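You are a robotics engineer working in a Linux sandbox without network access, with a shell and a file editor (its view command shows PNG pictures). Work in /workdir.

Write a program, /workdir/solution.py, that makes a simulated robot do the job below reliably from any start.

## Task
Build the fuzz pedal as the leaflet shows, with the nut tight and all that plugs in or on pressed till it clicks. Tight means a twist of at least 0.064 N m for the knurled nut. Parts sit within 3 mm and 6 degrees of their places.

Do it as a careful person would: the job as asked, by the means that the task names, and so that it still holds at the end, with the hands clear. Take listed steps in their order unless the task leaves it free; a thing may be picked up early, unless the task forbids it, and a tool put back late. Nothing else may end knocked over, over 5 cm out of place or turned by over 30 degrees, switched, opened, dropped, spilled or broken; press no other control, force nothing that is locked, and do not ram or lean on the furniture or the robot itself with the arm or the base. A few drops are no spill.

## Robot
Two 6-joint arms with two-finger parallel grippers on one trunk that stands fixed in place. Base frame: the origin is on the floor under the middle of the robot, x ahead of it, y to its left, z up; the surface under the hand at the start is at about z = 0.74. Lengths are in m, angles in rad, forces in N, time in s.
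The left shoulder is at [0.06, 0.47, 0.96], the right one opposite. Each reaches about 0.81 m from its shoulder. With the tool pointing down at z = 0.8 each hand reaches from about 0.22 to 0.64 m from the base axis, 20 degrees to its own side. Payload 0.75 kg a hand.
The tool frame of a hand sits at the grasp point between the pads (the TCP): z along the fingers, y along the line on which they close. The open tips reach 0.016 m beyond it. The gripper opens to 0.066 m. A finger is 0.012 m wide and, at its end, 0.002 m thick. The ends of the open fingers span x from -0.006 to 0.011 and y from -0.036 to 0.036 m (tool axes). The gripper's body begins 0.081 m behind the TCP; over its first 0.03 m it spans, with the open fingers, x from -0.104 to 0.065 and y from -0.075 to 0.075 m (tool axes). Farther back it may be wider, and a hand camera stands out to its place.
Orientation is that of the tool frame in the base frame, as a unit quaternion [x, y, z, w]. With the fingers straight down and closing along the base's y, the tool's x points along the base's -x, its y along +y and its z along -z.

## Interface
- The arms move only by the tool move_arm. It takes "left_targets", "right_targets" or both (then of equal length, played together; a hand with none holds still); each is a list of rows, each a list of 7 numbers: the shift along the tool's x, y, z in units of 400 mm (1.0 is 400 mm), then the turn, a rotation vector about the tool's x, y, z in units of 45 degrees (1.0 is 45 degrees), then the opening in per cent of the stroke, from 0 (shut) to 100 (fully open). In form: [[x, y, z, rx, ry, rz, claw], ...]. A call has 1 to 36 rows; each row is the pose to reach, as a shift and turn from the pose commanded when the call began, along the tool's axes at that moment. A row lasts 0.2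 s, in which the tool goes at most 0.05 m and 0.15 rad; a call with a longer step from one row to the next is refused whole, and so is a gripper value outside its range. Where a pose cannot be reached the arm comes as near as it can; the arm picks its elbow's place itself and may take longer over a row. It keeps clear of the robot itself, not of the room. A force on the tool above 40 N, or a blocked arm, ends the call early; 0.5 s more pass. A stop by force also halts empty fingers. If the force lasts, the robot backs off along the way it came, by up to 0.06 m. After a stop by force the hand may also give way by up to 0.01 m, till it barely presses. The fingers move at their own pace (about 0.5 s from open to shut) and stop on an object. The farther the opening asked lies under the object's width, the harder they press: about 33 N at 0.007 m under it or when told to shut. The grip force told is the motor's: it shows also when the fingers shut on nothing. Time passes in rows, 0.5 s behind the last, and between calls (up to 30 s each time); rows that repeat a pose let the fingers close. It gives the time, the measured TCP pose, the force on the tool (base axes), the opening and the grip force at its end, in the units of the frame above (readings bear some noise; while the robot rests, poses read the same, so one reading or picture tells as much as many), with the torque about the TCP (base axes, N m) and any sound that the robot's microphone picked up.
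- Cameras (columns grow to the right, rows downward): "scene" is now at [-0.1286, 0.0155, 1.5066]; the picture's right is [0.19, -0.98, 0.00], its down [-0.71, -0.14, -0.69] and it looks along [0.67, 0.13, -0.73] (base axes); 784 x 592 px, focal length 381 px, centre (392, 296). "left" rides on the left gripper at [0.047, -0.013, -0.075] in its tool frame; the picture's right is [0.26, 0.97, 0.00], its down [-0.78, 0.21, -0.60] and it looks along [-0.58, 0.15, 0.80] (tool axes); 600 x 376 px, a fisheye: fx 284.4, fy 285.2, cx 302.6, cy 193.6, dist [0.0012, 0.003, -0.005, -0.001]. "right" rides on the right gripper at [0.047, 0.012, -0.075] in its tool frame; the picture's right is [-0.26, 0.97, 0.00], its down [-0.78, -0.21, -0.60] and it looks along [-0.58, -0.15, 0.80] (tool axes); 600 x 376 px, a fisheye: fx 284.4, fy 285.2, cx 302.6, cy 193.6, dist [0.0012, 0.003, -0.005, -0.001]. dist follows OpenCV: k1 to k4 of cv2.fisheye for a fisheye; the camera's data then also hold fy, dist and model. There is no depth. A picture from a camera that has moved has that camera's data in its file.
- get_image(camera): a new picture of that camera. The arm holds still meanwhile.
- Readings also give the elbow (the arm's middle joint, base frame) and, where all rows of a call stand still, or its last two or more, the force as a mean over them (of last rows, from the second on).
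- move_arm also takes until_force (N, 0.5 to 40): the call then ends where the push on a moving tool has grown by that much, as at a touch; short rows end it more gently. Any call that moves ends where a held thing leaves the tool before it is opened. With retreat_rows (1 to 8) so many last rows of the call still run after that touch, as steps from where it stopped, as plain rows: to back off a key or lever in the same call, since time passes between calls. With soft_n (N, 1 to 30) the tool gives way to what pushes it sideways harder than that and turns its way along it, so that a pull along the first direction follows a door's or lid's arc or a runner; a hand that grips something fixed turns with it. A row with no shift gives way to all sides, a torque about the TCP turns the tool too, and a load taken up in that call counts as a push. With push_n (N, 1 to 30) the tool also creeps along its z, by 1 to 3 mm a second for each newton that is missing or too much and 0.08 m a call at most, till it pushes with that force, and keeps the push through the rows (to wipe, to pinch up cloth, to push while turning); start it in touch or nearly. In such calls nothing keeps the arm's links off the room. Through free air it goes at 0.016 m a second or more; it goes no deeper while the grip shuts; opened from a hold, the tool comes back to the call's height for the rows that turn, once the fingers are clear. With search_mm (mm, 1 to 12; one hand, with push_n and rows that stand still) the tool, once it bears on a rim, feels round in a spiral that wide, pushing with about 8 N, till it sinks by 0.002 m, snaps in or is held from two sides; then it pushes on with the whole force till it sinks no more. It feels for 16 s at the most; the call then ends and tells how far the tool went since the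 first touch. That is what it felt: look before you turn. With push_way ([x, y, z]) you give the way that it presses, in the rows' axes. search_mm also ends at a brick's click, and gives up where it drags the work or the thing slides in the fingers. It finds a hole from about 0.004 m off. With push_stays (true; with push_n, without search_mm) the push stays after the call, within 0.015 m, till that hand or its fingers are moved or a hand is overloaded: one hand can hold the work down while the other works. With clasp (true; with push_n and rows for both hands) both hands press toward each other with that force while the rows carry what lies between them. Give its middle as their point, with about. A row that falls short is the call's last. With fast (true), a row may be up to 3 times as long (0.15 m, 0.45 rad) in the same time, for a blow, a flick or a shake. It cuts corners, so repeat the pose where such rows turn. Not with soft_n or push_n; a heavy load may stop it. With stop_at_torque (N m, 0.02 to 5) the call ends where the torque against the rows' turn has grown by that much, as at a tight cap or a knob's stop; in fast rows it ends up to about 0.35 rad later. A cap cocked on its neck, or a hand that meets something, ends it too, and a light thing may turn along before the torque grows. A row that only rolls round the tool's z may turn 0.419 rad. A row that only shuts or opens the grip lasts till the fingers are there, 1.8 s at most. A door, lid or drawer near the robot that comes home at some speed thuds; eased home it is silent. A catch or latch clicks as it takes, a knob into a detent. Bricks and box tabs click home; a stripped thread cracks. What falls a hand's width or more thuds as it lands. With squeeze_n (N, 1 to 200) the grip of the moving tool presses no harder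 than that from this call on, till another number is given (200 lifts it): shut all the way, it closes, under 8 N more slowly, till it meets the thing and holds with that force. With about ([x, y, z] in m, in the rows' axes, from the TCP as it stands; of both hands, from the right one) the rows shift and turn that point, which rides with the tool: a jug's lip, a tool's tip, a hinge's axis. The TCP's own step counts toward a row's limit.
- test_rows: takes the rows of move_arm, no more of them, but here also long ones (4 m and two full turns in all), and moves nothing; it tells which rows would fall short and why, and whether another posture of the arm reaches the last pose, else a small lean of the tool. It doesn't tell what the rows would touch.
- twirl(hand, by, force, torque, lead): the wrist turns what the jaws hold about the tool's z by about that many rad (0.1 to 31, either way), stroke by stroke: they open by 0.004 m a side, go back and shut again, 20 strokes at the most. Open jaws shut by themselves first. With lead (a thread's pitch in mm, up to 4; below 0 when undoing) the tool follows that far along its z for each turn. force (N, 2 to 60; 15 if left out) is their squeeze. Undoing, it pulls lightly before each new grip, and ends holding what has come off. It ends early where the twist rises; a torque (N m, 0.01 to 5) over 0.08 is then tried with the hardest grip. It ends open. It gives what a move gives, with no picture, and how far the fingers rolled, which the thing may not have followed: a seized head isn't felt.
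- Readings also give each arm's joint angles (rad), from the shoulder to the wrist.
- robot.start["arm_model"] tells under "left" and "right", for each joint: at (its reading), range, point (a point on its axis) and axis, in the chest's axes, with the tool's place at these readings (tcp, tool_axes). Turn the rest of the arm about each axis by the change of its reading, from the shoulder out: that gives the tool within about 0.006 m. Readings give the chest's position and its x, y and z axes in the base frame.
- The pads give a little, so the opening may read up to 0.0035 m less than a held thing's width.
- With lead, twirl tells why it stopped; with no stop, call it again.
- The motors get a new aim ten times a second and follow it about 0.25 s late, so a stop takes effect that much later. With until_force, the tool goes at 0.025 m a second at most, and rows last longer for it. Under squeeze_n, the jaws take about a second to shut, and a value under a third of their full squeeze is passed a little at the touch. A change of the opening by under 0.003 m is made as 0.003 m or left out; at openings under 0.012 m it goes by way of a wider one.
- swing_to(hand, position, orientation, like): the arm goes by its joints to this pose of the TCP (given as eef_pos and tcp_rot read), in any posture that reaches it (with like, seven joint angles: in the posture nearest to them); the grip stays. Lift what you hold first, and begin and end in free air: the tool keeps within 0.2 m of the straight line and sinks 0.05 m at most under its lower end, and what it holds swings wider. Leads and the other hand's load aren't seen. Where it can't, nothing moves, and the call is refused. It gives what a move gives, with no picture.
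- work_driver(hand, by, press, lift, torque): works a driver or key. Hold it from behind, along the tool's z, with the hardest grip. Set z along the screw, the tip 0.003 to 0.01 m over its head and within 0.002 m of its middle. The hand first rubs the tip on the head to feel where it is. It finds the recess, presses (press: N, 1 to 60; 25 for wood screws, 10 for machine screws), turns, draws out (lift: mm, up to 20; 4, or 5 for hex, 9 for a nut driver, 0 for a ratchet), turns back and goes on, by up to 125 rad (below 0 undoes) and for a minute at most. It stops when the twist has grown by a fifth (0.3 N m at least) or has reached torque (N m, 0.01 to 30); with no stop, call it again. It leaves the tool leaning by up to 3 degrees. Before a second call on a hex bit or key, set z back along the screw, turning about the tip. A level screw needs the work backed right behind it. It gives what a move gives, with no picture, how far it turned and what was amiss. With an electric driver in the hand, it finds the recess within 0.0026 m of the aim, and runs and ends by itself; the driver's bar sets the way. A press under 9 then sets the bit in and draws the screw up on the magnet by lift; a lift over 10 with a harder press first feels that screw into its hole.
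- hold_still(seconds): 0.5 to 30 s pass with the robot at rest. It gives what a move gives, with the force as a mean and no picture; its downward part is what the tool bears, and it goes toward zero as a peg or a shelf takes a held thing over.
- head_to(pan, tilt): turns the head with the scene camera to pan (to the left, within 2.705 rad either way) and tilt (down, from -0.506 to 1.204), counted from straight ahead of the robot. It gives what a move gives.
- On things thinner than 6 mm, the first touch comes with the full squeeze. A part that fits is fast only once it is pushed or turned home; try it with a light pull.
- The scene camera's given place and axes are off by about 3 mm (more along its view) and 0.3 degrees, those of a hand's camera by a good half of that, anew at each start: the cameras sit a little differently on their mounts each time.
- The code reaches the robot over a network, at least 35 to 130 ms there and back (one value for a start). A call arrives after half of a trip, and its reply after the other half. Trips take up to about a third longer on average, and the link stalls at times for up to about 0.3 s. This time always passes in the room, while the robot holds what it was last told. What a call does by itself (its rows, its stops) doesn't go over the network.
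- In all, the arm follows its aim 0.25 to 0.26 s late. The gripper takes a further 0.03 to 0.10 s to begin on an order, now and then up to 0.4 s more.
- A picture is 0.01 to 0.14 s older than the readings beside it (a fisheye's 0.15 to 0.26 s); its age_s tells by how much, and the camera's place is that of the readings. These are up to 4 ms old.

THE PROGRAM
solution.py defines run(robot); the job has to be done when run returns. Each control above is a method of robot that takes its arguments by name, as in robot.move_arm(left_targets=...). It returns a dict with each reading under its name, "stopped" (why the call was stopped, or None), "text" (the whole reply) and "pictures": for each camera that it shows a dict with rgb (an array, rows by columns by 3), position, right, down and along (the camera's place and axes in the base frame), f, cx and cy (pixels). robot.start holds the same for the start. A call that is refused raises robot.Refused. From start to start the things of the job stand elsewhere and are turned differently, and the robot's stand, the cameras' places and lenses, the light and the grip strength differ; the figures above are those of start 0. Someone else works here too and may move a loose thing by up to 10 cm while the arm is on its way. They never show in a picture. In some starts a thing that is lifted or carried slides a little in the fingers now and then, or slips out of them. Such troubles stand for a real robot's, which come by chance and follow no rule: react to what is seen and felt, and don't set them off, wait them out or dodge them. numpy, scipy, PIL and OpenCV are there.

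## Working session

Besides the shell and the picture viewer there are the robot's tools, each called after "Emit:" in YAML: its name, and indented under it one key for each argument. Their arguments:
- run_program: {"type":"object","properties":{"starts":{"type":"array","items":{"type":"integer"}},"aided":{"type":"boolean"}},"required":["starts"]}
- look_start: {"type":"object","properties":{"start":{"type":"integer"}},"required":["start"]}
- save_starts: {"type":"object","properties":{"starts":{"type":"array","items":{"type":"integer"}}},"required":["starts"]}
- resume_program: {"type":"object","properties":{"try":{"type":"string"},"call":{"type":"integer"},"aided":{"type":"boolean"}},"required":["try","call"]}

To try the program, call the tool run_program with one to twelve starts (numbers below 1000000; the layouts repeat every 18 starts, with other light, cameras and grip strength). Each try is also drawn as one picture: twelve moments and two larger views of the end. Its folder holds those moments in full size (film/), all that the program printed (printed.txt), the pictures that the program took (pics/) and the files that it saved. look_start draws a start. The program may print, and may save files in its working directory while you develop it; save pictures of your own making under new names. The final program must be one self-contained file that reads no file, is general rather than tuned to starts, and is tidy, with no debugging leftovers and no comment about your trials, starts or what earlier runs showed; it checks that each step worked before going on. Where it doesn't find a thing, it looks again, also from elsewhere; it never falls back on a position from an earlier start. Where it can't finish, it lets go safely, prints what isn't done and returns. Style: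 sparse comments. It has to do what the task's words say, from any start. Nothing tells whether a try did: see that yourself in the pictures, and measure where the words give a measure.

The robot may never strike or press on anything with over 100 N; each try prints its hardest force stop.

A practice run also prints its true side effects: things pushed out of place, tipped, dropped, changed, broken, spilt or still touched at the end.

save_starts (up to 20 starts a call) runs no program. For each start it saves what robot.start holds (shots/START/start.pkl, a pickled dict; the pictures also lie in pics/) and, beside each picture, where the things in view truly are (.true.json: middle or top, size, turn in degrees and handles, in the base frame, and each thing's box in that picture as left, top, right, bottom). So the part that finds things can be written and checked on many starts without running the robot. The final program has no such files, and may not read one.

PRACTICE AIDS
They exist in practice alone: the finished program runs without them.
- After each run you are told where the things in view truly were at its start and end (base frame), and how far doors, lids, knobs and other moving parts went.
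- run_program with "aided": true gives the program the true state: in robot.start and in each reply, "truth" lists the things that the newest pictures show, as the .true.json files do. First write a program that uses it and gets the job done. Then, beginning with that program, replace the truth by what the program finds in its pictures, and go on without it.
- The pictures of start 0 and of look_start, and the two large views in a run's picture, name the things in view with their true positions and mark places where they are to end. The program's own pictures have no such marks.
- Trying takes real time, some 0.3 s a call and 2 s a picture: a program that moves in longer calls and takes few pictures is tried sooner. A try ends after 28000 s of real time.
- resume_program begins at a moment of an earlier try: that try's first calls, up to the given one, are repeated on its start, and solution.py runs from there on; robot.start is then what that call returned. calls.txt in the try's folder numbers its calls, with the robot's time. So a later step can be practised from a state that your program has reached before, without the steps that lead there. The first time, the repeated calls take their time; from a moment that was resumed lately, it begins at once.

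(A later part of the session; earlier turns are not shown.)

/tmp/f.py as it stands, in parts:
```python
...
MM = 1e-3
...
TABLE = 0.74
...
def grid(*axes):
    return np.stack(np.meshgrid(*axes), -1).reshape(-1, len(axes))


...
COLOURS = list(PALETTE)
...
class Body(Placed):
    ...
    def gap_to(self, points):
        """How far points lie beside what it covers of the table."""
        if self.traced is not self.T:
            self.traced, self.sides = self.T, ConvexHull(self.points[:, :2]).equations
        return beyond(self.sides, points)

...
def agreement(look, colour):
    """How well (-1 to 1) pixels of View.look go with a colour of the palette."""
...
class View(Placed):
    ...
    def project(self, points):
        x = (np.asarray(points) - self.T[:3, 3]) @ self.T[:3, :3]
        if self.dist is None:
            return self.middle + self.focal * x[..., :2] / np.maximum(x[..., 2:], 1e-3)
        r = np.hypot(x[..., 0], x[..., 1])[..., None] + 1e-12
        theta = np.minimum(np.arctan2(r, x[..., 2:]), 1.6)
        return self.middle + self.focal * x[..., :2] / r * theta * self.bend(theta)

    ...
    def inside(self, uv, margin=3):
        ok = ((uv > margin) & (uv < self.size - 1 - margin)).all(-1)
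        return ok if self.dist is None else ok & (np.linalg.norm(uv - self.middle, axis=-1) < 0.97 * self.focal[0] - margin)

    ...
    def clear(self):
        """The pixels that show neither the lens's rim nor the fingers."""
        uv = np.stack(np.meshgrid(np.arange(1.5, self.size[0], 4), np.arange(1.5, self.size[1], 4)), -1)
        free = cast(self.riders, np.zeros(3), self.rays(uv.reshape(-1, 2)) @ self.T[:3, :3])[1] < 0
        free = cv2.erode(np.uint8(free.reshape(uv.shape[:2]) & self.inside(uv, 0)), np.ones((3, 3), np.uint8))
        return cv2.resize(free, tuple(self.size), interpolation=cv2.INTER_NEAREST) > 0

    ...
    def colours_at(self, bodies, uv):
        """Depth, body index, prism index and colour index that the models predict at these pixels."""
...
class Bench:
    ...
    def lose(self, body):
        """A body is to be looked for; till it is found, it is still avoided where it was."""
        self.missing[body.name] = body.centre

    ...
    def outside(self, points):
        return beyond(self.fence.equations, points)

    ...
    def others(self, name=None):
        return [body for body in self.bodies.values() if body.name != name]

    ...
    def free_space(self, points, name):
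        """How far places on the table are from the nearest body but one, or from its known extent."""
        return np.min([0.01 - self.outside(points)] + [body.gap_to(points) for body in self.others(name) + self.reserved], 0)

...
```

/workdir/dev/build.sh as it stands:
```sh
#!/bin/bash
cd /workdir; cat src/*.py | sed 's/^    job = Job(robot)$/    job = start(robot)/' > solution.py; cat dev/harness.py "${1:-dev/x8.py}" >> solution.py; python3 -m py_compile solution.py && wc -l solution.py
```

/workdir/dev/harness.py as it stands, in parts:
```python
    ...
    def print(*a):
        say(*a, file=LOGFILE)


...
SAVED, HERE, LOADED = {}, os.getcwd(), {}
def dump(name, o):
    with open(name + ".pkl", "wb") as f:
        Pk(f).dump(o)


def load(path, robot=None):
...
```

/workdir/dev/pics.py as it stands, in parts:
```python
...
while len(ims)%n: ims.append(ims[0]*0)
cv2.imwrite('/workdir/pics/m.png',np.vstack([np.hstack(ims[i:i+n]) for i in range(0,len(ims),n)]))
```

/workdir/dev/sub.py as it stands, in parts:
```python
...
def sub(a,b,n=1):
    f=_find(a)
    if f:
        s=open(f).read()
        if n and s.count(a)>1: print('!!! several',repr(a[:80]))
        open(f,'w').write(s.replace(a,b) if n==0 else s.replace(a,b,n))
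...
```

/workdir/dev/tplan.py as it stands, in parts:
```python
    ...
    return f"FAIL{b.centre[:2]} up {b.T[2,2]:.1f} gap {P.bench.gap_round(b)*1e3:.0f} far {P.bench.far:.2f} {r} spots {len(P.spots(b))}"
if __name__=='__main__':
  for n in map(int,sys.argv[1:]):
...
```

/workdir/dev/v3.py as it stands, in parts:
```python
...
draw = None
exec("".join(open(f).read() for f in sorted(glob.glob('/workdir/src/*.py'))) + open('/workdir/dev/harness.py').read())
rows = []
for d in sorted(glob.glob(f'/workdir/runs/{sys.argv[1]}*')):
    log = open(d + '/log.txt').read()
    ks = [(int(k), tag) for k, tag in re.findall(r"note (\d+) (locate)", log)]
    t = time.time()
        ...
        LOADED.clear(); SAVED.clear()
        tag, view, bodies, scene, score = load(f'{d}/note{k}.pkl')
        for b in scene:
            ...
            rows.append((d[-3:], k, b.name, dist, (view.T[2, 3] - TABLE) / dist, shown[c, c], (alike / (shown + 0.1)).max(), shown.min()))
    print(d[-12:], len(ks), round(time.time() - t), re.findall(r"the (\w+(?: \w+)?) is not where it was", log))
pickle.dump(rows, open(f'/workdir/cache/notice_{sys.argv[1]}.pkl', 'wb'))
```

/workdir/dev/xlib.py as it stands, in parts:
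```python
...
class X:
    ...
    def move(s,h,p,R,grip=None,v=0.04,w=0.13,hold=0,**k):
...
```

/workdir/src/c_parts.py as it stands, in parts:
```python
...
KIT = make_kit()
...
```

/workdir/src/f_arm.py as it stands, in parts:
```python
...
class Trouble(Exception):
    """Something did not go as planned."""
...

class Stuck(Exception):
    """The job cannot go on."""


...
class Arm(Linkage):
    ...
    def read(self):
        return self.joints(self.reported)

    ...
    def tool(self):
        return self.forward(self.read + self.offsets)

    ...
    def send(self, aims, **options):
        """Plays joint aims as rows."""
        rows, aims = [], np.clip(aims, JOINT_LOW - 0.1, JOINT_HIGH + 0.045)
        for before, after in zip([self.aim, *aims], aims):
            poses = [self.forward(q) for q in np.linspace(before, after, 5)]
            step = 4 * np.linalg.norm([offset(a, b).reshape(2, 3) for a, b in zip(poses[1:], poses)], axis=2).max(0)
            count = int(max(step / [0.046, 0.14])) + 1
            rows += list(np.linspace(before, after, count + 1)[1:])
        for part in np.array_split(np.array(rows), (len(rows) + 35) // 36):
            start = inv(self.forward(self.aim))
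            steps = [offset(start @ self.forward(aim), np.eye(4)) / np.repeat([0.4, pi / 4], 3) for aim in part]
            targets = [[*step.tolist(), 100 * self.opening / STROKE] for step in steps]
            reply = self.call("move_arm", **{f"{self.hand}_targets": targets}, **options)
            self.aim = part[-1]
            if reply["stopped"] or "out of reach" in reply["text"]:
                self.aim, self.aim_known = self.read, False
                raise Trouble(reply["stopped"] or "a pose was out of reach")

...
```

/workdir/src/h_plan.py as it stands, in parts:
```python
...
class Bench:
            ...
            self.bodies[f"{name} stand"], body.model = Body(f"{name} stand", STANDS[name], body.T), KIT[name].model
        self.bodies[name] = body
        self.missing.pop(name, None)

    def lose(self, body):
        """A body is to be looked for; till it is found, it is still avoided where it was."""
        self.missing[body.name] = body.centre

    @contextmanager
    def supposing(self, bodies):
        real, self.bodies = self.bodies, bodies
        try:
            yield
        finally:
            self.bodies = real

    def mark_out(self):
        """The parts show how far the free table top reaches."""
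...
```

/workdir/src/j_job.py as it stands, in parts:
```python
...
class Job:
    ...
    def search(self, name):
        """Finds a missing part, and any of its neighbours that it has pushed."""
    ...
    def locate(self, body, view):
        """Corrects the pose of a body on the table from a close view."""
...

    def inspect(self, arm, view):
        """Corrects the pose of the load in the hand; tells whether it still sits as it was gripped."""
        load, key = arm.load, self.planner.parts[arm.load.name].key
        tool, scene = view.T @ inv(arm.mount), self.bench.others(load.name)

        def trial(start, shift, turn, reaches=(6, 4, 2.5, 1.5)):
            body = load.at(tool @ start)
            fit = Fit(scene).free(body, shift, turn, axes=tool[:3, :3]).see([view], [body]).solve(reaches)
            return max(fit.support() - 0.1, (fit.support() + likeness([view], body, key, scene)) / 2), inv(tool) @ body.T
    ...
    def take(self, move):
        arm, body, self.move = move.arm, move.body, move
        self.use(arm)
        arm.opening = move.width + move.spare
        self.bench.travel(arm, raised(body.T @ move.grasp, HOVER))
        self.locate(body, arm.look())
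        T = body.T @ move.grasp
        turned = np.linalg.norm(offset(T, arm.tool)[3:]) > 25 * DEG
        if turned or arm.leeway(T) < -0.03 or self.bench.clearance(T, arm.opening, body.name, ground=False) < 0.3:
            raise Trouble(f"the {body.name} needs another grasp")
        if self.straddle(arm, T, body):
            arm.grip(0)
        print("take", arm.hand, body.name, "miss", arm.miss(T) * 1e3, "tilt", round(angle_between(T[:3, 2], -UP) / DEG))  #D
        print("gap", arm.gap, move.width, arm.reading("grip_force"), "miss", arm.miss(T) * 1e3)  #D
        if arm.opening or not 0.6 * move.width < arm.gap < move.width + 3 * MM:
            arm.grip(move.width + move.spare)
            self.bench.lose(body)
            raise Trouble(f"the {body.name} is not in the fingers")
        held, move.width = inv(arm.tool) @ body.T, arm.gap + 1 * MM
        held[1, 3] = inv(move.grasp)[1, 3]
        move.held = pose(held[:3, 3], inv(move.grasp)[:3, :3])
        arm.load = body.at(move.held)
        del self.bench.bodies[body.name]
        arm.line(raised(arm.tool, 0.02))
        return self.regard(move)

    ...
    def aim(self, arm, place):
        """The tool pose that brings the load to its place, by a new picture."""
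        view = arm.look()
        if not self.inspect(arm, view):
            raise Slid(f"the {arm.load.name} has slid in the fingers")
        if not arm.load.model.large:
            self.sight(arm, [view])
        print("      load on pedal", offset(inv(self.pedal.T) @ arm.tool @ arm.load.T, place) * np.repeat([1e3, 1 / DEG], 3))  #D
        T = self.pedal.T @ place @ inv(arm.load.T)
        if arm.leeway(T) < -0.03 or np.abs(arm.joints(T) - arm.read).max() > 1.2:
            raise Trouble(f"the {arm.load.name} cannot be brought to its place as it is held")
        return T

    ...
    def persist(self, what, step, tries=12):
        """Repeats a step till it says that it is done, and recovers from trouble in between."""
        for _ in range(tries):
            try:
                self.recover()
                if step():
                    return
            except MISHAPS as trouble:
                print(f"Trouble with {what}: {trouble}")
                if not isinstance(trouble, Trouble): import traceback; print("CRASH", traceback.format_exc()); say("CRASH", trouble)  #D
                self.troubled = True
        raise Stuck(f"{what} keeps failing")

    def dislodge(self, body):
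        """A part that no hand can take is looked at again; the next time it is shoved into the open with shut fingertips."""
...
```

```bash
cd /workdir; cat src/d_vision.py | sed -n 1,110p; grep -n "vouched" src/*.py | cut -c1-170; sed -n '/^class Body/,/^def /p' src/b_model.py; sed -n '/^KIT/,/^ORDER/p' src/c_parts.py | cut -c1-190
```

```text
# ---------------------------------------------------------------- pictures and model fitting

def tint(rgb):
    """Two log colour ratios and the log brightness."""
    c = np.log(np.maximum(rgb, 0) + 8.0)
    return np.stack([c[..., 0] - c[..., 1], (c[..., 0] + c[..., 1]) / 2 - c[..., 2], c.mean(-1)], -1)


TINTS = tint(np.array(list(PALETTE.values()), float))
BARE, FINGER_COLOUR, BLACK, WHITE = (COLOURS.index(c) for c in ("table", "finger", "black", "white"))


def agreement(look, colour):
    """How well (-1 to 1) pixels of View.look go with a colour of the palette."""
    a, b, level = look[..., 0], look[..., 1], look[..., 2]
    name, (ta, tb, _) = COLOURS[colour], TINTS[colour]
    vivid = ramp(np.hypot(a, b), *((0.5, 0.8) if name == "orange" else (0.13, 0.33)))
    if name == "gap":
        return np.full_like(a, 0.4)
    if hypot(ta, tb) > 0.4:
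        return 2 * vivid * np.exp(-(wrap(np.arctan2(b, a) - atan2(tb, ta)) / (17 * DEG)) ** 2) - 1
    if name == "hole":
        return 2 * ramp(-level, 0, 0.6) - 1
    if name == "black":
        return 2 * ramp(-level, 0.1, 0.55) * (1 - vivid) - 1
    if name in ("white", "cream"):
        return 1.5 * ramp(level, -0.05, 0.25) * (1 - ramp(np.hypot(a, b), 0.3, 0.5)) - 0.5
    if name == "steel":
        return (1.6 * ramp(look[..., 3], 0.03, 0.12) - 0.6) * (1 - vivid) - 0.3 * vivid
    return 0.4 - 1.4 * vivid


class View(Placed):
    """A picture with its camera's pose T; riders are bodies given in the camera's frame."""

    def __init__(self, picture, balance=(1.0, 1.0, 1.0)):
        axes = np.array([picture[k] for k in ("right", "down", "along")], float).T
        self.T = pose(picture["position"], Rotation.from_matrix(axes).as_matrix())
        self.focal = np.array([picture["f"], picture.get("fy", picture["f"])])
        self.middle = np.array([picture["cx"], picture["cy"]]) - 0.5
        self.dist = picture.get("dist")
        self.picture, self.raw, self.balance = picture, picture["rgb"], np.float32(balance)
        self.size = np.array(self.raw.shape[1::-1])
        self.riders, self.others = [], []

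    def bend(self, theta):
        k = self.dist
        return 1 + theta ** 2 * (k[0] + theta ** 2 * (k[1] + theta ** 2 * (k[2] + theta ** 2 * k[3])))

    def project(self, points):
        x = (np.asarray(points) - self.T[:3, 3]) @ self.T[:3, :3]
        if self.dist is None:
            return self.middle + self.focal * x[..., :2] / np.maximum(x[..., 2:], 1e-3)
        r = np.hypot(x[..., 0], x[..., 1])[..., None] + 1e-12
        theta = np.minimum(np.arctan2(r, x[..., 2:]), 1.6)
        return self.middle + self.focal * x[..., :2] / r * theta * self.bend(theta)

    def rays(self, uv):
        x = (np.asarray(uv, float) - self.middle) / self.focal
        if self.dist is None:
            return unit(np.concatenate([x, np.ones_like(x[..., :1])], -1)) @ self.T[:3, :3].T
        r = theta = np.hypot(x[..., 0], x[..., 1])[..., None] + 1e-12
        for _ in range(3):
            theta = r / self.bend(theta)
        return np.concatenate([x / r * np.sin(theta), np.cos(theta)], -1) @ self.T[:3, :3].T

    def on_level(self, uv, z):
        rays = self.rays(uv)
        return self.T[:3, 3] + rays * (z - self.T[2, 3]) / np.minimum(rays[..., 2:], -1e-3)

    def inside(self, uv, margin=3):
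        ok = ((uv > margin) & (uv < self.size - 1 - margin)).all(-1)
        return ok if self.dist is None else ok & (np.linalg.norm(uv - self.middle, axis=-1) < 0.97 * self.focal[0] - margin)

    def sample(self, uv):
        uv = np.float32(uv)
        x0, y0 = np.clip(uv.reshape(-1, 2).min(0) - 3, 0, self.size - 4).astype(int)
        x1, y1 = np.maximum(uv.reshape(-1, 2).max(0) + 4, [x0 + 4, y0 + 4]).astype(int)
        return cv2.remap(np.float32(self.raw[y0:y1, x0:x1]), uv[..., 0] - np.float32(x0), uv[..., 1] - np.float32(y0),
                         cv2.INTER_CUBIC, borderMode=cv2.BORDER_REPLICATE) * self.balance

    def blockers(self):
        return [b.at(self.T @ b.T) for b in self.riders] + self.others

    @cached_property
    def clear(self):
        """The pixels that show neither the lens's rim nor the fingers."""
        uv = np.stack(np.meshgrid(np.arange(1.5, self.size[0], 4), np.arange(1.5, self.size[1], 4)), -1)
        free = cast(self.riders, np.zeros(3), self.rays(uv.reshape(-1, 2)) @ self.T[:3, :3])[1] < 0
        free = cv2.erode(np.uint8(free.reshape(uv.shape[:2]) & self.inside(uv, 0)), np.ones((3, 3), np.uint8))
        return cv2.resize(free, tuple(self.size), interpolation=cv2.INTER_NEAREST) > 0

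    @cached_property
    def look(self):
        """Per pixel: two colour ratios, brightness against the table nearby, and roughness."""
        look = tint(cv2.GaussianBlur(np.float32(self.raw), (0, 0), 0.6) * self.balance)
        level = look[::4, ::4, 2]
        grey = np.float32(self.clear[::4, ::4] & (np.hypot(look[::4, ::4, 0], look[::4, ::4, 1]) < 0.2))
        weight, spread = grey, 0.022 * self.focal[0] / max(self.T[2, 3] - TABLE, 0.12) / 4
        for _ in range(3):
            table = (cv2.GaussianBlur(level * weight, (0, 0), spread) + 5e-3) / (cv2.GaussianBlur(weight, (0, 0), spread) + 1e-3)
            weight = grey / (1 + ((level - table) / 0.15) ** 4)
        level = look[..., 2].copy()
        look[..., 2] -= cv2.resize(table, tuple(self.size))
        return np.dstack([look, cv2.GaussianBlur(np.abs(level - cv2.GaussianBlur(level, (0, 0), 2)), (0, 0), 0.8)])

    def colours_at(self, bodies, uv):
        """Depth, body index, prism index and colour index that the models predict at these pixels."""
        bodies = list(bodies) + self.blockers()
src/b_model.py:131:    """A model at a pose; it is perched if it lies or leans on other things, vouched if a search has just found it there."""
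src/b_model.py:133:    perched = vouched = False
src/j_job.py:111:                body.vouched = True
src/j_job.py:173:        elif not body.vouched:
src/j_job.py:311:        if fit.support() < 0.2 or fit.least_support() < 0.25 and not self.pedal.vouched:
src/j_job.py:658:        self.misfits, self.rolls, self.pedal.vouched = 0, 0, False
class Body(Placed):
    """A model at a pose; it is perched if it lies or leans on other things, vouched if a search has just found it there."""

    perched = vouched = False

    def __init__(self, name, model, T):
        self.name, self.model, self.T, self.traced = name, model, T, None

    @property
    def centre(self):
        return apply(self.T, self.model.centre)

    def at(self, T):
        return Body(self.name, self.model, T)

    @property
    def points(self):
        return apply(self.T, self.model.points)

    def gap_to(self, points):
        """How far points lie beside what it covers of the table."""
        if self.traced is not self.T:
            self.traced, self.sides = self.T, ConvexHull(self.points[:, :2]).equations
        return beyond(self.sides, points)

    def distance(self, points):
        return self.model.distance(apply(inv(self.T), points))

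    def top_over(self, point):
        """The highest point of the body straight over a point in it."""
        return point + UP * (0.1 - cast([self], point + 0.1 * UP, -UP[None])[0][0])


def cast(bodies, origin, rays):
KIT = make_kit()
ORDER = ["battery", "board", "transistor 1", "transistor 2", "black jack", "white jack", "blue pot", "yellow pot", "red pot",
```

```bash
cd /workdir; cat runs/0[5-8]*/log.txt 2>/dev/null | grep -h "^put " | tr -d '[]' | awk '{print int(-$4)}' | sort -n | uniq -c; cat runs/0[5-8]*/log.txt runs/08[12]*/printed.txt | grep -h "^Trouble" | sed 's/.*: stopped in row [0-9]* ([a-z]* hand)/STOP/; s/Trouble with [^:]*: //; s/the \(blue \|red \|yellow \|black \|white \|green \)\?[a-z]*\( [12]\)\? \(is\|does\|has\|sits\|needs\|cannot\)/X \3/; s/[0-9]\+ N/n N/' | cut -c1-110 | sort | uniq -c | sort -rn | head -20; ls runs/0[5-8]*/log.txt | wc -l
```

```text
      2 -7
      1 -6
      1 -5
      4 -3
     53 -2
    251 -1
   1402 0
    210 1
     47 2
     23 3
      8 4
      4 5
      2 6
      1 7
      1 10
      1 11
      1 14
      1 21
    119 X is not where it was
    116 move_arm was refused (102.12121212121212 is not a number from 0 to 100)
    114 X does not go home
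    101 injected drop
     78 X is not in the fingers
     76 STOP: the held thing left the tool; the commanded pose is now the measured one
     47 STOP: the force on the tool passed its limit at n N (the readings are from after the stop); the commanded pose
     41 no hand can take the board
     39 move_arm was refused (101.96969696969695 is not a number from 0 to 100)
     38 X sits badly in the fingers
     21 X needs another grasp
     14 move_arm was refused (102.42424242424242 is not a number from 0 to 100)
     13 X has slid in the fingers
     13 X does not go in
     10 'base'
      3 no hand can take the transistor 2
      3 no hand can take the cover
      3 X cannot be brought to its place as it is held
      3 Trouble X needs another grasp
      2 Trouble X is not where it was
180
```

```bash
cd /workdir; cat > dev/v5.py <<'EOF'
import glob, sys, re
draw = None
exec("".join(open(f).read() for f in sorted(glob.glob('/workdir/src/*.py'))) + open('/workdir/dev/harness.py').read())

def strangers(view, scene):
    steps = np.arange(-0.2, 0.2, 0.003)
    points = grid(view.T[0, 3] + steps, view.T[1, 3] + steps, [TABLE + 8 * MM])
    uv = view.project(points)
    keep = view.inside(uv) & (np.linalg.norm(points - view.T[:3, 3], axis=1) < 0.22) & (points[:, 0] > 0.22) & (points[:, 0] < 0.6)
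    points, uv = points[keep], uv[keep]
    u, v = uv.astype(int).T
    free = view.clear[v, u] & (view.colours_at(scene, uv)[1] < 0) & (np.min([b.gap_to(points) for b in scene], 0) > 8 * MM)
    look = view.look[v, u][free]
    out = {}
    for key in ("orange", "board", "brass", "teal", "purple", "green", "red", "blue", "yellow", "gold"):
        m = agreement(look, COLOURS.index(key)) > 0.3
        out[key] = (9 * m.sum(), points[free][m].mean(0) if m.any() else None)
    return out, free.sum() * 9
if __name__ == "__main__":
  print({n: (p.key, p.area) for n, p in KIT.items()})
  rows = []
  for d in sorted(glob.glob(f'/workdir/runs/{sys.argv[1]}*')):
    log = open(d + '/log.txt').read()
    ks = [(int(k), tag) for k, tag in re.findall(r"note (\d+) (locate)", log)]
    t = time.time()
    for k, tag in ks:
        LOADED.clear(); SAVED.clear()
        tag, view, bodies, scene, score = load(f'{d}/note{k}.pkl')
        out, free = strangers(view, scene + bodies)
        rows.append((d[-3:], k, bodies[0].name, score, free, out))
    print(d[-12:], len(ks), round(time.time() - t), re.findall(r"the (\w+(?: \w+)?) is not where it was", log))
  pickle.dump(rows, open(f'/workdir/cache/strange_{sys.argv[1]}.pkl', 'wb'))
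EOF
(python3 dev/v5.py 080 > /tmp/o80.txt 2>&1 &) ; python3 dev/v5.py 075; sleep 5; cat /tmp/o80.txt
```

```text
{'base': ('brass', 40), 'battery': ('teal', 900), 'board': ('board', 3000), 'switch': ('purple', 380), 'cover': ('orange', 9000), 'washer': ('white', 240), 'nut': ('black', 280), 'cap': ('green', 380), 'transistor 1': ('gold', 150), 'transistor 2': ('gold', 150), 'white jack': ('white', 320), 'black jack': ('black', 320), 'blue pot': ('blue', 340), 'blue knob': ('blue', 340), 'yellow pot': ('yellow', 340), 'yellow knob': ('yellow', 340), 'red pot': ('red', 340), 'red knob': ('red', 340)}
075_start174 32 2 []
075_start175 27 2 []
075_start176 28 2 []
075_start177 31 2 ['transistor 2']
075_start178 31 2 []
075_start179 28 2 []
075_start180 32 2 ['yellow pot', 'red knob']
075_start181 28 2 ['pedal']
075_start182 29 2 []
075_start183 26 1 []
075_start184 29 2 ['base']
075_start185 31 2 ['switch']
{'base': ('brass', 40), 'battery': ('teal', 900), 'board': ('board', 3000), 'switch': ('purple', 380), 'cover': ('orange', 9000), 'washer': ('white', 240), 'nut': ('black', 280), 'cap': ('green', 380), 'transistor 1': ('gold', 150), 'transistor 2': ('gold', 150), 'white jack': ('white', 320), 'black jack': ('black', 320), 'blue pot': ('blue', 340), 'blue knob': ('blue', 340), 'yellow pot': ('yellow', 340), 'yellow knob': ('yellow', 340), 'red pot': ('red', 340), 'red knob': ('red', 340)}
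080_start186 38 2 ['battery']
080_start187 34 2 ['transistor 2']
080_start188 27 2 []
080_start189 31 2 ['transistor 2', 'switch', 'pedal', 'pedal']
080_start190 32 2 ['transistor 1']
080_start191 36 2 []
080_start192 34 2 ['blue knob']
080_start193 26 1 []
080_start194 27 2 ['pedal']
080_start195 31 2 []
080_start196 33 2 ['battery', 'red pot']
080_start197 26 1 ['switch']
```

```bash
cd /workdir; for f in runs/0[5-8]*/log.txt; do grep -H "^put " $f | tr -d '[]' | awk '{ if (-$4>5.5) print }'; done | cut -c1-160; grep -c "force on the tool passed" runs/0[5-8]*/log.txt | grep -v ":0"
```

```text
runs/053_start24/log.txt:put -5.24 -7.11 -6.99 0.5 0.  1.  tilt 35
runs/053_start28/log.txt:put  -8.22  -3.89 -14.6  -4.1 -4.5 14.4 tilt 32
runs/057_start48/log.txt:put -3.77  1.89 -5.64 -4.6  6.5  6.9 tilt 35
runs/058_start60/log.txt:put -1.59  1.36 -5.7  -1.4  0.3  6.  tilt 46
runs/061_start94/log.txt:put -3.25 -2.07 -6.07 -7.  -4.1 15.  tilt 0
runs/061_start94/log.txt:put -5.26 -3.01 -7.96 -7.3 -3.5 17.5 tilt 0
runs/068_start141/log.txt:put  -3.67  -6.31 -10.96 -0.7 -1.3  8.3 tilt 39
runs/068_start142/log.txt:put  -0.87  11.47 -21.86 -4.7  5.6 23.3 tilt 54
runs/080_start195/log.txt:put  -5.15  -4.14 -11.46 -2.3 -7.7 15.2 tilt 40
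runs/059_start83/log.txt:70
runs/068_start142/log.txt:1
runs/068_start143/log.txt:1
```

```bash
cd /workdir; cat > dev/v6.py <<'EOF'
import pickle, numpy as np, sys
rows = sum((pickle.load(open(f'cache/strange_{r}.pkl','rb')) for r in sys.argv[1:]), [])
print(len(rows), 'free area mm2', np.percentile([r[4] for r in rows], [10, 50, 90]))
for key in rows[0][5]:
    v = np.array([r[5][key][0] for r in rows])
    print(key, (v > 0).sum(), (v > 40).sum(), (v > 100).sum(), [(r[0], r[1], r[2], round(float(r[3]), 2), int(r[5][key][0])) for r in rows if r[5][key][0] > 60][:14])
EOF
python3 dev/v6.py 075 080
```

```text
727 free area mm2 [14450.4 22077.  29145.6]
orange 279 231 207 [('174', 31, 'transistor 1', 0.67, 2178), ('174', 40, 'transistor 2', 0.65, 4077), ('174', 89, 'yellow pot', 0.68, 819), ('174', 107, 'switch', 0.5, 1053), ('174', 110, 'switch', 0.32, 3069), ('174', 113, 'switch', 0.65, 1818), ('174', 168, 'cap', 0.66, 3564), ('174', 193, 'red knob', 0.82, 6255), ('175', 138, 'cap', 0.58, 189), ('175', 152, 'yellow knob', 0.77, 99), ('176', 3, 'battery', 0.67, 648), ('176', 87, 'yellow pot', 0.56, 792), ('176', 93, 'red pot', 0.75, 1341), ('176', 96, 'red pot', 0.65, 900)]
board 18 2 0 [('197', 149, 'blue knob', 0.7, 63)]
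brass 319 251 208 [('174', 31, 'transistor 1', 0.67, 378), ('174', 40, 'transistor 2', 0.65, 315), ('174', 52, 'black jack', 0.74, 99), ('174', 89, 'yellow pot', 0.68, 351), ('174', 107, 'switch', 0.5, 126), ('174', 110, 'switch', 0.32, 711), ('174', 113, 'switch', 0.65, 1044), ('174', 137, 'nut', 0.69, 135), ('174', 168, 'cap', 0.66, 612), ('174', 193, 'red knob', 0.82, 2718), ('175', 138, 'cap', 0.58, 540), ('175', 159, 'red knob', 0.81, 288), ('176', 3, 'battery', 0.67, 153), ('176', 37, 'transistor 2', 0.7, 288)]
teal 11 6 4 [('181', 44, 'transistor 2', 0.69, 126), ('186', 6, 'battery', 0.0, 702), ('189', 106, 'switch', 0.54, 108), ('196', 3, 'battery', 0.01, 873)]
purple 21 7 6 [('185', 3, 'battery', 0.7, 450), ('185', 9, 'board', 0.68, 351), ('185', 49, 'black jack', 0.67, 216), ('185', 103, 'switch', 0.03, 648), ('187', 47, 'transistor 2', 0.16, 72), ('189', 100, 'switch', 0.01, 288), ('197', 0, 'switch', 0.01, 270)]
green 15 2 0 []
red 103 31 13 [('175', 58, 'blue pot', 0.64, 99), ('177', 25, 'transistor 1', 0.68, 90), ('179', 25, 'transistor 1', 0.64, 198), ('179', 154, 'cap', 0.51, 72), ('180', 61, 'blue pot', 0.66, 198), ('182', 92, 'switch', 0.52, 63), ('183', 111, 'nut', 0.61, 117), ('185', 21, 'transistor 1', 0.64, 72), ('186', 78, 'yellow pot', 0.58, 90), ('186', 134, 'nut', 0.62, 450), ('186', 171, 'cap', 0.47, 99), ('186', 203, 'red knob', 0.79, 189), ('188', 84, 'red pot', 0.68, 63), ('188', 102, 'cover', 0.54, 495)]
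blue 68 40 28 [('174', 28, 'transistor 1', 0.66, 4986), ('174', 52, 'black jack', 0.74, 2277), ('175', 67, 'yellow pot', 0.63, 702), ('177', 11, 'battery', 0.68, 63), ('179', 6, 'battery', 0.67, 1890), ('181', 6, 'battery', 0.65, 117), ('181', 17, 'battery', 0.67, 72), ('181', 72, 'blue pot', 0.72, 144), ('183', 39, 'black jack', 0.7, 1530), ('183', 87, 'switch', 0.62, 72), ('184', 44, 'transistor 1', 0.61, 252), ('184', 59, 'black jack', 0.67, 459), ('184', 82, 'blue pot', 0.66, 63), ('184', 94, 'yellow pot', 0.69, 117)]
yellow 162 62 25 [('174', 52, 'black jack', 0.74, 99), ('175', 138, 'cap', 0.58, 162), ('176', 37, 'transistor 2', 0.7, 333), ('177', 45, 'transistor 2', 0.03, 162), ('177', 139, 'nut', 0.69, 99), ('179', 0, 'switch', 0.46, 108), ('179', 75, 'blue pot', 0.61, 117), ('180', 37, 'transistor 2', 0.67, 279), ('182', 3, 'battery', 0.7, 81), ('182', 89, 'switch', 0.45, 63), ('183', 0, 'base', 0.62, 2016), ('185', 0, 'base', 0.73, 99), ('185', 21, 'transistor 1', 0.64, 63), ('186', 0, 'blue pot', 0.56, 81)]
gold 336 282 249 [('174', 31, 'transistor 1', 0.67, 1863), ('174', 40, 'transistor 2', 0.65, 1179), ('174', 89, 'yellow pot', 0.68, 774), ('174', 107, 'switch', 0.5, 558), ('174', 110, 'switch', 0.32, 1701), ('174', 113, 'switch', 0.65, 1638), ('174', 129, 'washer', 0.78, 1791), ('174', 137, 'nut', 0.69, 2403), ('174', 168, 'cap', 0.66, 2358), ('174', 193, 'red knob', 0.82, 5436), ('175', 138, 'cap', 0.58, 828), ('175', 159, 'red knob', 0.81, 1431), ('176', 3, 'battery', 0.67, 324), ('176', 37, 'transistor 2', 0.7, 144)]
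```

```bash
cd /workdir; cat > dev/v7.py <<'EOF'
import glob, sys, re
__name__ = "__main__"
src = open('/workdir/dev/v5.py').read().split('if __name__')[0]
exec(src)
ims = []
for a in sys.argv[1:]:
    run, st, k = a.split(':')
    d = glob.glob(f'/workdir/runs/{run}_start{st}')[0]
    tag, view, bodies, scene, score = load(f'{d}/note{k}.pkl')
    im = view.raw.copy()
    for x in np.arange(0.2, 0.61, 0.05):
        for y in np.arange(-0.4, 0.41, 0.05):
            uv = view.project(np.array([x, y, TABLE]))
            if view.inside(uv):
                cv2.circle(im, tuple(uv.astype(int)), 2, (255, 0, 255), -1)
                cv2.putText(im, f"{x:.2f},{y:.2f}", tuple(uv.astype(int)), 0, 0.3, (255, 0, 255))
    cv2.putText(im, a, (5, 15), 0, 0.5, (255, 255, 0))
    ims.append(im)
ims += [ims[0] * 0] * (len(ims) % 2)
cv2.imwrite('/workdir/pics/m.png', np.vstack([np.hstack(ims[i:i + 2]) for i in range(0, len(ims), 2)])[:, :, ::-1])
EOF
python3 dev/v7.py 075:174:193 075:174:28 075:176:93 080:188:102 075:183:0 075:179:6
```

```text
(no output)
```

View /workdir/pics/m.png

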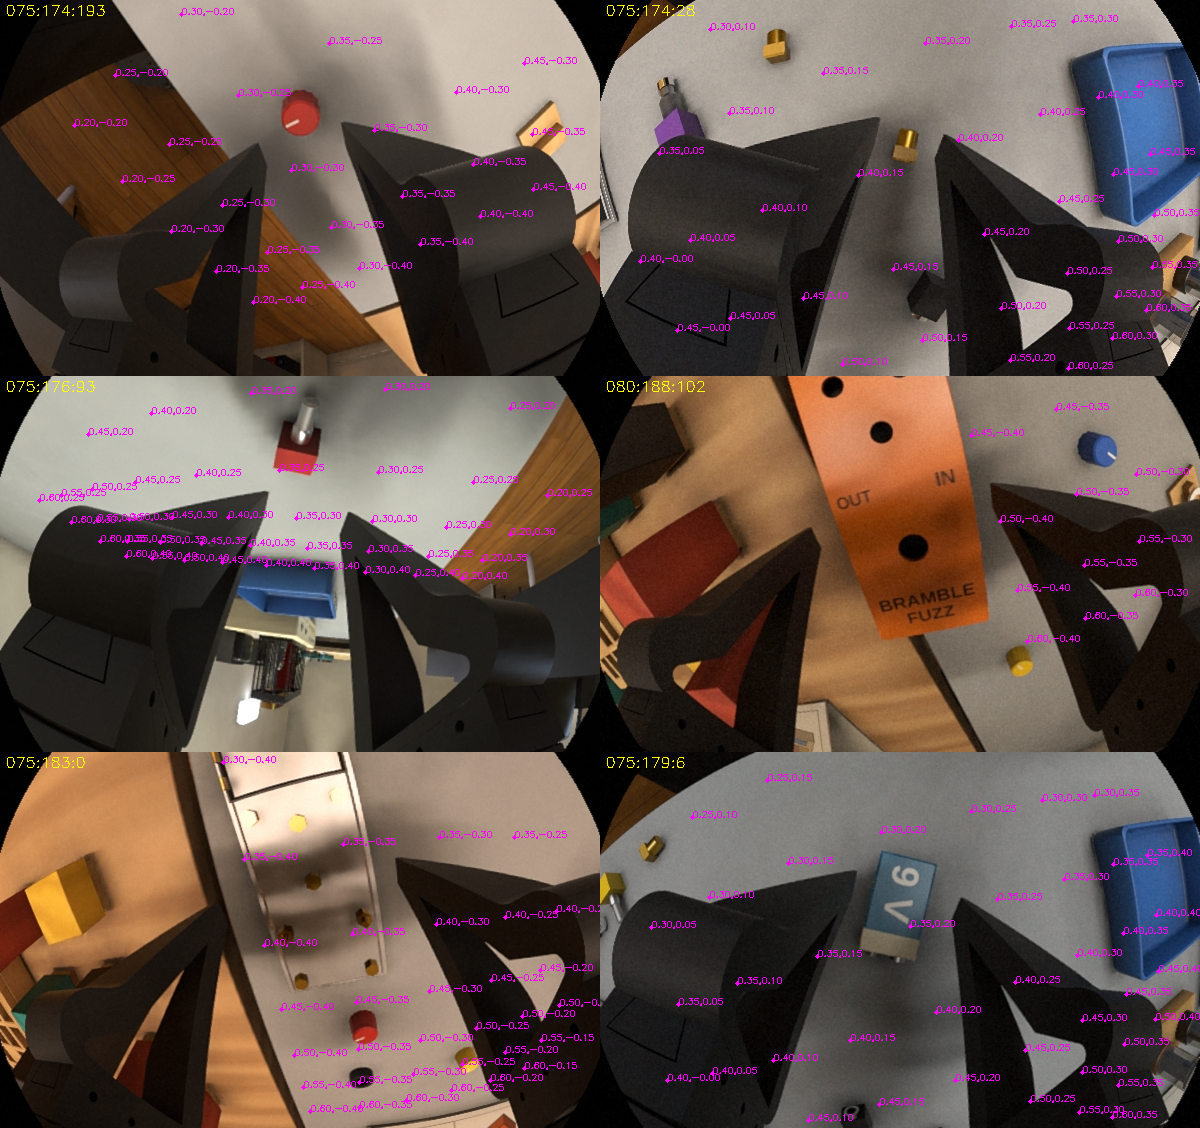

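```bash
cd /workdir; python3 - <<'EOF'
s = open('dev/v5.py').read()
s = s.replace("def strangers(view, scene):", "def strangers(view, scene, bench=None):")
s = s.replace("& (points[:, 0] > 0.22) & (points[:, 0] < 0.6)", "& (bench.outside(points) < 0)")
s = s.replace("    t = time.time()\n", "    t = time.time()\n    bench = load(f'{d}/ck' + re.search(r'checkpoint (\\d+) survey', log)[1] + '.pkl').bench\n")
s = s.replace("strangers(view, scene + bodies)", "strangers(view, scene + bodies, bench)")
open('dev/v5.py', 'w').write(s)
EOF
(python3 dev/v5.py 080 > /tmp/o80.txt 2>&1; python3 dev/v5.py 069 > /tmp/o69.txt 2>&1 ) & python3 dev/v5.py 075 >/dev/null; python3 dev/v5.py 073 | tail -12; wait; tail -12 /tmp/o69.txt; sed -i 's/\[:14\]/[:30]/' dev/v6.py; python3 dev/v6.py 075 080 073 069
```

```text
073_start162 33 2 ['black jack', 'cap']
073_start163 28 2 []
073_start164 29 2 []
073_start165 26 2 []
073_start166 28 2 ['base']
073_start167 30 2 []
073_start168 36 2 []
073_start169 31 2 []
073_start170 28 2 []
073_start171 30 2 ['cap']
073_start172 31 2 []
073_start173 33 2 []
{'base': ('brass', 40), 'battery': ('teal', 900), 'board': ('board', 3000), 'switch': ('purple', 380), 'cover': ('orange', 9000), 'washer': ('white', 240), 'nut': ('black', 280), 'cap': ('green', 380), 'transistor 1': ('gold', 150), 'transistor 2': ('gold', 150), 'white jack': ('white', 320), 'black jack': ('black', 320), 'blue pot': ('blue', 340), 'blue knob': ('blue', 340), 'yellow pot': ('yellow', 340), 'yellow knob': ('yellow', 340), 'red pot': ('red', 340), 'red knob': ('red', 340)}
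Traceback (most recent call last):
  File "/workdir/dev/v5.py", line 23, in <module>
    log = open(d + '/log.txt').read()
          ~~~~^^^^^^^^^^^^^^^^
FileNotFoundError: [Errno 2] No such file or directory: '/workdir/runs/069_start150/log.txt'Traceback (most recent call last):
  File "/workdir/dev/v6.py", line 2, in <module>
    rows = sum((pickle.load(open(f'cache/strange_{r}.pkl','rb')) for r in sys.argv[1:]), [])
  File "/workdir/dev/v6.py", line 2, in <genexpr>
    rows = sum((pickle.load(open(f'cache/strange_{r}.pkl','rb')) for r in sys.argv[1:]), [])
                            ~~~~^^^^^^^^^^^^^^^^^^^^^^^^^^^^^^^
FileNotFoundError: [Errno 2] No such file or directory: 'cache/strange_069.pkl'
```

```bash
cd /workdir; python3 dev/v6.py 075 080 073
```

```text
1090 free area mm2 [ 9330.3 16699.5 24381.9]
orange 71 24 11 [('176', 102, 'switch', 0.49, 261), ('177', 25, 'transistor 1', 0.68, 144), ('179', 161, 'blue knob', 0.75, 333), ('181', 189, 'blue knob', 0.73, 234), ('183', 21, 'transistor 1', 0.56, 81), ('187', 218, 'yellow knob', 0.77, 63), ('190', 197, 'red knob', 0.77, 63), ('192', 47, 'transistor 2', 0.6, 63), ('192', 119, 'switch', 0.51, 450), ('193', 156, 'blue knob', 0.74, 144), ('194', 0, 'base', 0.77, 63), ('194', 118, 'switch', 0.52, 315), ('194', 121, 'switch', 0.48, 126), ('195', 25, 'transistor 1', 0.62, 180), ('197', 39, 'transistor 2', 0.62, 90), ('197', 149, 'blue knob', 0.7, 297), ('163', 181, 'blue knob', 0.71, 171), ('172', 116, 'washer', 0.74, 63), ('172', 186, 'red knob', 0.73, 72)]
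board 25 6 1 [('197', 149, 'blue knob', 0.7, 63), ('162', 157, 'cap', 0.02, 486), ('171', 169, 'cap', 0.01, 99), ('173', 103, 'cover', 0.61, 63)]
brass 152 56 22 [('174', 52, 'black jack', 0.74, 135), ('176', 37, 'transistor 2', 0.7, 288), ('177', 45, 'transistor 2', 0.03, 189), ('181', 87, 'yellow pot', 0.7, 144), ('186', 6, 'battery', 0.0, 90), ('187', 47, 'transistor 2', 0.16, 117), ('187', 93, 'yellow pot', 0.62, 63), ('188', 36, 'black jack', 0.58, 63), ('188', 116, 'nut', 0.69, 153), ('188', 172, 'yellow knob', 0.7, 297), ('189', 3, 'battery', 0.69, 207), ('189', 54, 'white jack', 0.64, 72), ('190', 18, 'transistor 1', 0.03, 81), ('191', 184, 'cap', 0.63, 144), ('192', 61, 'black jack', 0.75, 153), ('192', 83, 'blue pot', 0.66, 243), ('194', 24, 'transistor 1', 0.67, 135), ('194', 118, 'switch', 0.52, 135), ('166', 0, 'base', 0.03, 243), ('167', 30, 'transistor 2', 0.69, 180), ('167', 33, 'transistor 2', 0.67, 180), ('167', 36, 'transistor 2', 0.62, 261), ('167', 42, 'black jack', 0.78, 324), ('167', 48, 'white jack', 0.61, 63), ('167', 57, 'white jack', 0.64, 63), ('167', 97, 'switch', 0.52, 99), ('167', 100, 'switch', 0.54, 531), ('167', 200, 'red knob', 0.74, 270), ('170', 199, 'yellow knob', 0.76, 189), ('171', 3, 'battery', 0.67, 288)]
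teal 14 7 4 [('181', 44, 'transistor 2', 0.69, 126), ('186', 6, 'battery', 0.0, 702), ('189', 106, 'switch', 0.54, 108), ('196', 3, 'battery', 0.01, 873)]
purple 19 9 5 [('184', 6, 'battery', 0.55, 63), ('185', 3, 'battery', 0.7, 450), ('185', 9, 'board', 0.68, 351), ('185', 49, 'black jack', 0.67, 216), ('185', 103, 'switch', 0.03, 648), ('187', 47, 'transistor 2', 0.16, 72), ('189', 100, 'switch', 0.01, 63), ('197', 0, 'switch', 0.01, 270), ('166', 6, 'battery', 0.68, 81)]
green 22 5 1 [('162', 157, 'cap', 0.02, 486), ('171', 169, 'cap', 0.01, 90), ('173', 103, 'cover', 0.61, 63)]
red 72 17 6 [('175', 58, 'blue pot', 0.64, 99), ('177', 25, 'transistor 1', 0.68, 90), ('180', 61, 'blue pot', 0.66, 108), ('186', 78, 'yellow pot', 0.58, 90), ('188', 84, 'red pot', 0.68, 63), ('189', 3, 'battery', 0.69, 180), ('193', 62, 'blue pot', 0.65, 108), ('195', 25, 'transistor 1', 0.62, 90), ('196', 91, 'red pot', 0.14, 153), ('162', 63, 'blue pot', 0.7, 99), ('162', 72, 'yellow pot', 0.62, 135), ('162', 181, 'red knob', 0.76, 63), ('171', 3, 'battery', 0.67, 234)]
blue 49 13 3 [('189', 89, 'red pot', 0.65, 81), ('189', 106, 'switch', 0.54, 171), ('191', 106, 'switch', 0.58, 117), ('193', 29, 'transistor 2', 0.65, 108), ('193', 84, 'red pot', 0.75, 72), ('194', 24, 'transistor 1', 0.67, 63)]
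yellow 115 32 11 [('174', 52, 'black jack', 0.74, 135), ('176', 37, 'transistor 2', 0.7, 333), ('177', 45, 'transistor 2', 0.03, 162), ('187', 47, 'transistor 2', 0.16, 117), ('187', 93, 'yellow pot', 0.62, 63), ('188', 36, 'black jack', 0.58, 63), ('188', 172, 'yellow knob', 0.7, 108), ('189', 3, 'battery', 0.69, 207), ('189', 54, 'white jack', 0.64, 72), ('192', 61, 'black jack', 0.75, 153), ('192', 83, 'blue pot', 0.66, 243), ('194', 24, 'transistor 1', 0.67, 333), ('166', 0, 'base', 0.03, 171), ('170', 199, 'yellow knob', 0.76, 63), ('171', 3, 'battery', 0.67, 297)]
gold 164 61 28 [('174', 52, 'black jack', 0.74, 72), ('175', 138, 'cap', 0.58, 63), ('176', 37, 'transistor 2', 0.7, 144), ('176', 102, 'switch', 0.49, 81), ('177', 45, 'transistor 2', 0.03, 189), ('179', 161, 'blue knob', 0.75, 108), ('180', 5, 'base', 0.73, 72), ('181', 87, 'yellow pot', 0.7, 252), ('182', 3, 'battery', 0.7, 63), ('184', 0, 'base', 0.1, 72), ('185', 94, 'red pot', 0.68, 117), ('186', 6, 'battery', 0.0, 117), ('187', 47, 'transistor 2', 0.16, 117), ('187', 93, 'yellow pot', 0.62, 63), ('188', 36, 'black jack', 0.58, 63), ('188', 116, 'nut', 0.69, 351), ('188', 172, 'yellow knob', 0.7, 477), ('189', 3, 'battery', 0.69, 207), ('189', 54, 'white jack', 0.64, 72), ('190', 18, 'transistor 1', 0.03, 81), ('191', 144, 'nut', 0.61, 81), ('191', 184, 'cap', 0.63, 234), ('192', 61, 'black jack', 0.75, 144), ('192', 83, 'blue pot', 0.66, 243), ('192', 119, 'switch', 0.51, 207), ('194', 24, 'transistor 1', 0.67, 108), ('194', 118, 'switch', 0.52, 261), ('194', 121, 'switch', 0.48, 108), ('197', 149, 'blue knob', 0.7, 90), ('165', 26, 'transistor 2', 0.71, 72)]
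```

```bash
cd /workdir; cat dev/sub.py; cat > dev/p1.py <<'EOF'
exec(open('/workdir/dev/sub.py').read())
sub('''class Stuck(Exception):''', '''class Knock(Trouble):
    """The hand has met something that should not be there."""


class Stuck(Exception):''')
sub('''                raise Trouble(reply["stopped"] or "a pose was out of reach")''',
    '''                why = reply["stopped"] or "a pose was out of reach"
                raise (Knock if "force" in why else Trouble)(why)''')
sub('''    @contextmanager
    def supposing(self, bodies):''', '''    def doubt(self, place):
        """Any of the parts round a place may have been moved onto it."""
        for body in self.others():
            if body.name in KIT and body.gap_to(place[None])[0] < 0.1:
                self.lose(body)

    def strange(self, view, key):
        """The area in mm2 on which a view shows a colour where the table should be bare."""
        steps = np.arange(-0.2, 0.2, 3 * MM)
        points = grid(view.T[0, 3] + steps, view.T[1, 3] + steps, [TABLE + 8 * MM])
        uv = view.project(points[(self.free_space(points, None) > 0.01) & (np.linalg.norm(points - view.T[:3, 3], axis=1) < 0.22)])
        u, v = uv[view.inside(uv) & (view.colours_at(self.others(), uv)[1] < 0)].astype(int).T
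        return 9 * (view.clear[v, u] & (agreement(view.look[v, u], COLOURS.index(key)) > 0.3)).sum()

    @contextmanager
    def supposing(self, bodies):''')
EOF
sed -n '/^def cast/,$p' src/b_model.py; sed -n 108,125p src/d_vision.py
```

```text
import glob as _g
def _find(a):
    fs=[f for f in sorted(_g.glob('/workdir/src/*.py')) if a in open(f).read()]
    if len(fs)!=1: print('!!! MATCH',len(fs),repr(a[:90])); return None
    return fs[0]
def sub(a,b,n=1):
    f=_find(a)
    if f:
        s=open(f).read()
        if n and s.count(a)>1: print('!!! several',repr(a[:80]))
        open(f,'w').write(s.replace(a,b) if n==0 else s.replace(a,b,n))
def between(a,b,new):
    f=_find(a)
    if f:
        s=open(f).read(); i=s.index(a); j=s.index(b,i+1) if b else len(s); open(f,'w').write(s[:i]+new+s[j:])
def cast(bodies, origin, rays):
    """Depth, body index and prism index of each ray's first hit."""
    depth, which, prism = np.full(len(rays), np.inf), np.full(len(rays), -1), np.full(len(rays), -1)
    for i, body in enumerate(bodies):
        to = body.centre - origin
        near = np.nonzero(to @ to - np.maximum(rays @ to, 0) ** 2 < body.model.radius ** 2)[0]
        if len(near):
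            d, k = body.model.cast(apply(inv(body.T), origin), rays[near] @ body.T[:3, :3])
            nearer = d < depth[near]
            near = near[nearer]
            depth[near], which[near], prism[near] = d[nearer], i, k[nearer]
    return depth, which, prism

    def colours_at(self, bodies, uv):
        """Depth, body index, prism index and colour index that the models predict at these pixels."""
        bodies = list(bodies) + self.blockers()
        depth, which, prism = cast(bodies, self.T[:3, 3], self.rays(uv))
        colour = np.full(len(uv), BARE)
        for i in np.unique(which[which >= 0]):
            colour[which == i] = bodies[i].model.colours[prism[which == i]]
        return depth, which, prism, colour


class Outline:
    """Points on the edges of a body that a view can see, with the colours expected on either side."""

    def __init__(self, view, body, scene, spacing=2.5):
        self.view, self.body, model = view, body, body.model
        eye = apply(inv(body.T), view.T[:3, 3])
        facing = np.einsum("efj,ej->ef", model.normals, eye - model.points[model.edges[:, 0]]) > 0
        sharp = (model.normals[:, 0] * model.normals[:, 1]).sum(1) < 0.7
```

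```bash
cd /workdir; cat > dev/p1.py <<'EOF'
exec(open('/workdir/dev/sub.py').read())
sub('''class Stuck(Exception):''', '''class Knock(Trouble):
    """The hand has met something that should not be there."""


class Stuck(Exception):''')
sub('''                raise Trouble(reply["stopped"] or "a pose was out of reach")''',
    '''                why = reply["stopped"] or "a pose was out of reach"
                raise (Knock if "force" in why else Trouble)(why)''')
sub('''    @contextmanager
    def supposing(self, bodies):''', '''    def doubt(self, place):
        """Any of the parts round a place may have been moved onto it."""
        for body in self.others():
            if body.name in KIT and body.gap_to(place[None])[0] < 0.1:
                self.lose(body)

    def bare(self, view):
        """What a view shows, in squares of 3 mm, where the table should be bare."""
        steps = np.arange(-0.2, 0.2, 3 * MM)
        points = grid(view.T[0, 3] + steps, view.T[1, 3] + steps, [TABLE + 8 * MM])
        uv = view.project(points[(self.free_space(points, None) > 0.01) & (np.linalg.norm(points - view.T[:3, 3], axis=1) < 0.22)])
        u, v = uv[view.inside(uv) & (view.colours_at(self.others(), uv)[1] < 0)].astype(int).T
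        return view.look[v, u][view.clear[v, u]]

    @contextmanager
    def supposing(self, bodies):''')
sub('''    def inspect(self, arm, view):''', '''    def notice(self, view):
        """Gives up the place of each part whose colour a view shows where the table should be bare."""
        look = self.bench.bare(view)
        for body in self.bench.others():
            part = self.planner.parts.get(body.name)
            if part and part.key not in ("white", "black") and not body.vouched:
                if 9 * (agreement(look, COLOURS.index(part.key)) > 0.3).sum() > 250 + part.area / 10:
                    self.bench.lose(body)
        if self.bench.missing:
            raise Trouble(f"the {' or the '.join(self.bench.missing)} seems to have been moved")

    def inspect(self, arm, view):''')
sub('''        self.locate(body, arm.look())
        T = body.T @ move.grasp
''', '''        view = arm.look()
        self.locate(body, view)
        self.notice(view)
        T = body.T @ move.grasp
''')
sub('''                self.troubled = True
        raise Stuck(f"{what} keeps failing")''', '''                self.troubled = True
                if isinstance(trouble, Knock):
                    self.bench.doubt(self.active.tool[:3, 3])
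        raise Stuck(f"{what} keeps failing")''')
EOF
python3 dev/p1.py; diff -r src src_bak12 | head -80; cat dev/x8.py; dev/build.sh
```

```text
diff -r src/f_arm.py src_bak12/f_arm.py
22,25d21
< class Knock(Trouble):
<     """The hand has met something that should not be there."""
< 
< 
171,172c167
<                 why = reply["stopped"] or "a pose was out of reach"
<                 raise (Knock if "force" in why else Trouble)(why)
---
>                 raise Trouble(reply["stopped"] or "a pose was out of reach")
diff -r src/h_plan.py src_bak12/h_plan.py
34,47d33
<     def doubt(self, place):
<         """Any of the parts round a place may have been moved onto it."""
<         for body in self.others():
<             if body.name in KIT and body.gap_to(place[None])[0] < 0.1:
<                 self.lose(body)
< 
<     def bare(self, view):
<         """What a view shows, in squares of 3 mm, where the table should be bare."""
<         steps = np.arange(-0.2, 0.2, 3 * MM)
<         points = grid(view.T[0, 3] + steps, view.T[1, 3] + steps, [TABLE + 8 * MM])
<         uv = view.project(points[(self.free_space(points, None) > 0.01) & (np.linalg.norm(points - view.T[:3, 3], axis=1) < 0.22)])
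<         u, v = uv[view.inside(uv) & (view.colours_at(self.others(), uv)[1] < 0)].astype(int).T
<         return view.look[v, u][view.clear[v, u]]
< 
diff -r src/j_job.py src_bak12/j_job.py
177,187d176
<     def notice(self, view):
<         """Gives up the place of each part whose colour a view shows where the table should be bare."""
<         look = self.bench.bare(view)
<         for body in self.bench.others():
<             part = self.planner.parts.get(body.name)
<             if part and part.key not in ("white", "black") and not body.vouched:
<                 if 9 * (agreement(look, COLOURS.index(part.key)) > 0.3).sum() > 250 + part.area / 10:
<                     self.bench.lose(body)
<         if self.bench.missing:
<             raise Trouble(f"the {' or the '.join(self.bench.missing)} seems to have been moved")
< 
258,260c247
<         view = arm.look()
<         self.locate(body, view)
<         self.notice(view)
---
>         self.locate(body, arm.look())
586,587d572
<                 if isinstance(trouble, Knock):
<                     self.bench.doubt(self.active.tool[:3, 3])
LAST = None


def start(robot):
    return Job(Tap(robot))


def finish(job):
    say(f"fitted {len(job.fitted)} unlatched {job.unlatched} pops {job.sounds.count('pop')} tight {job.tight} real {time.time() - T0:.0f} cpu {time.process_time():.0f} mem {__import__('resource').getrusage(0).ru_maxrss // 1024}")
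2741 solution.py
```

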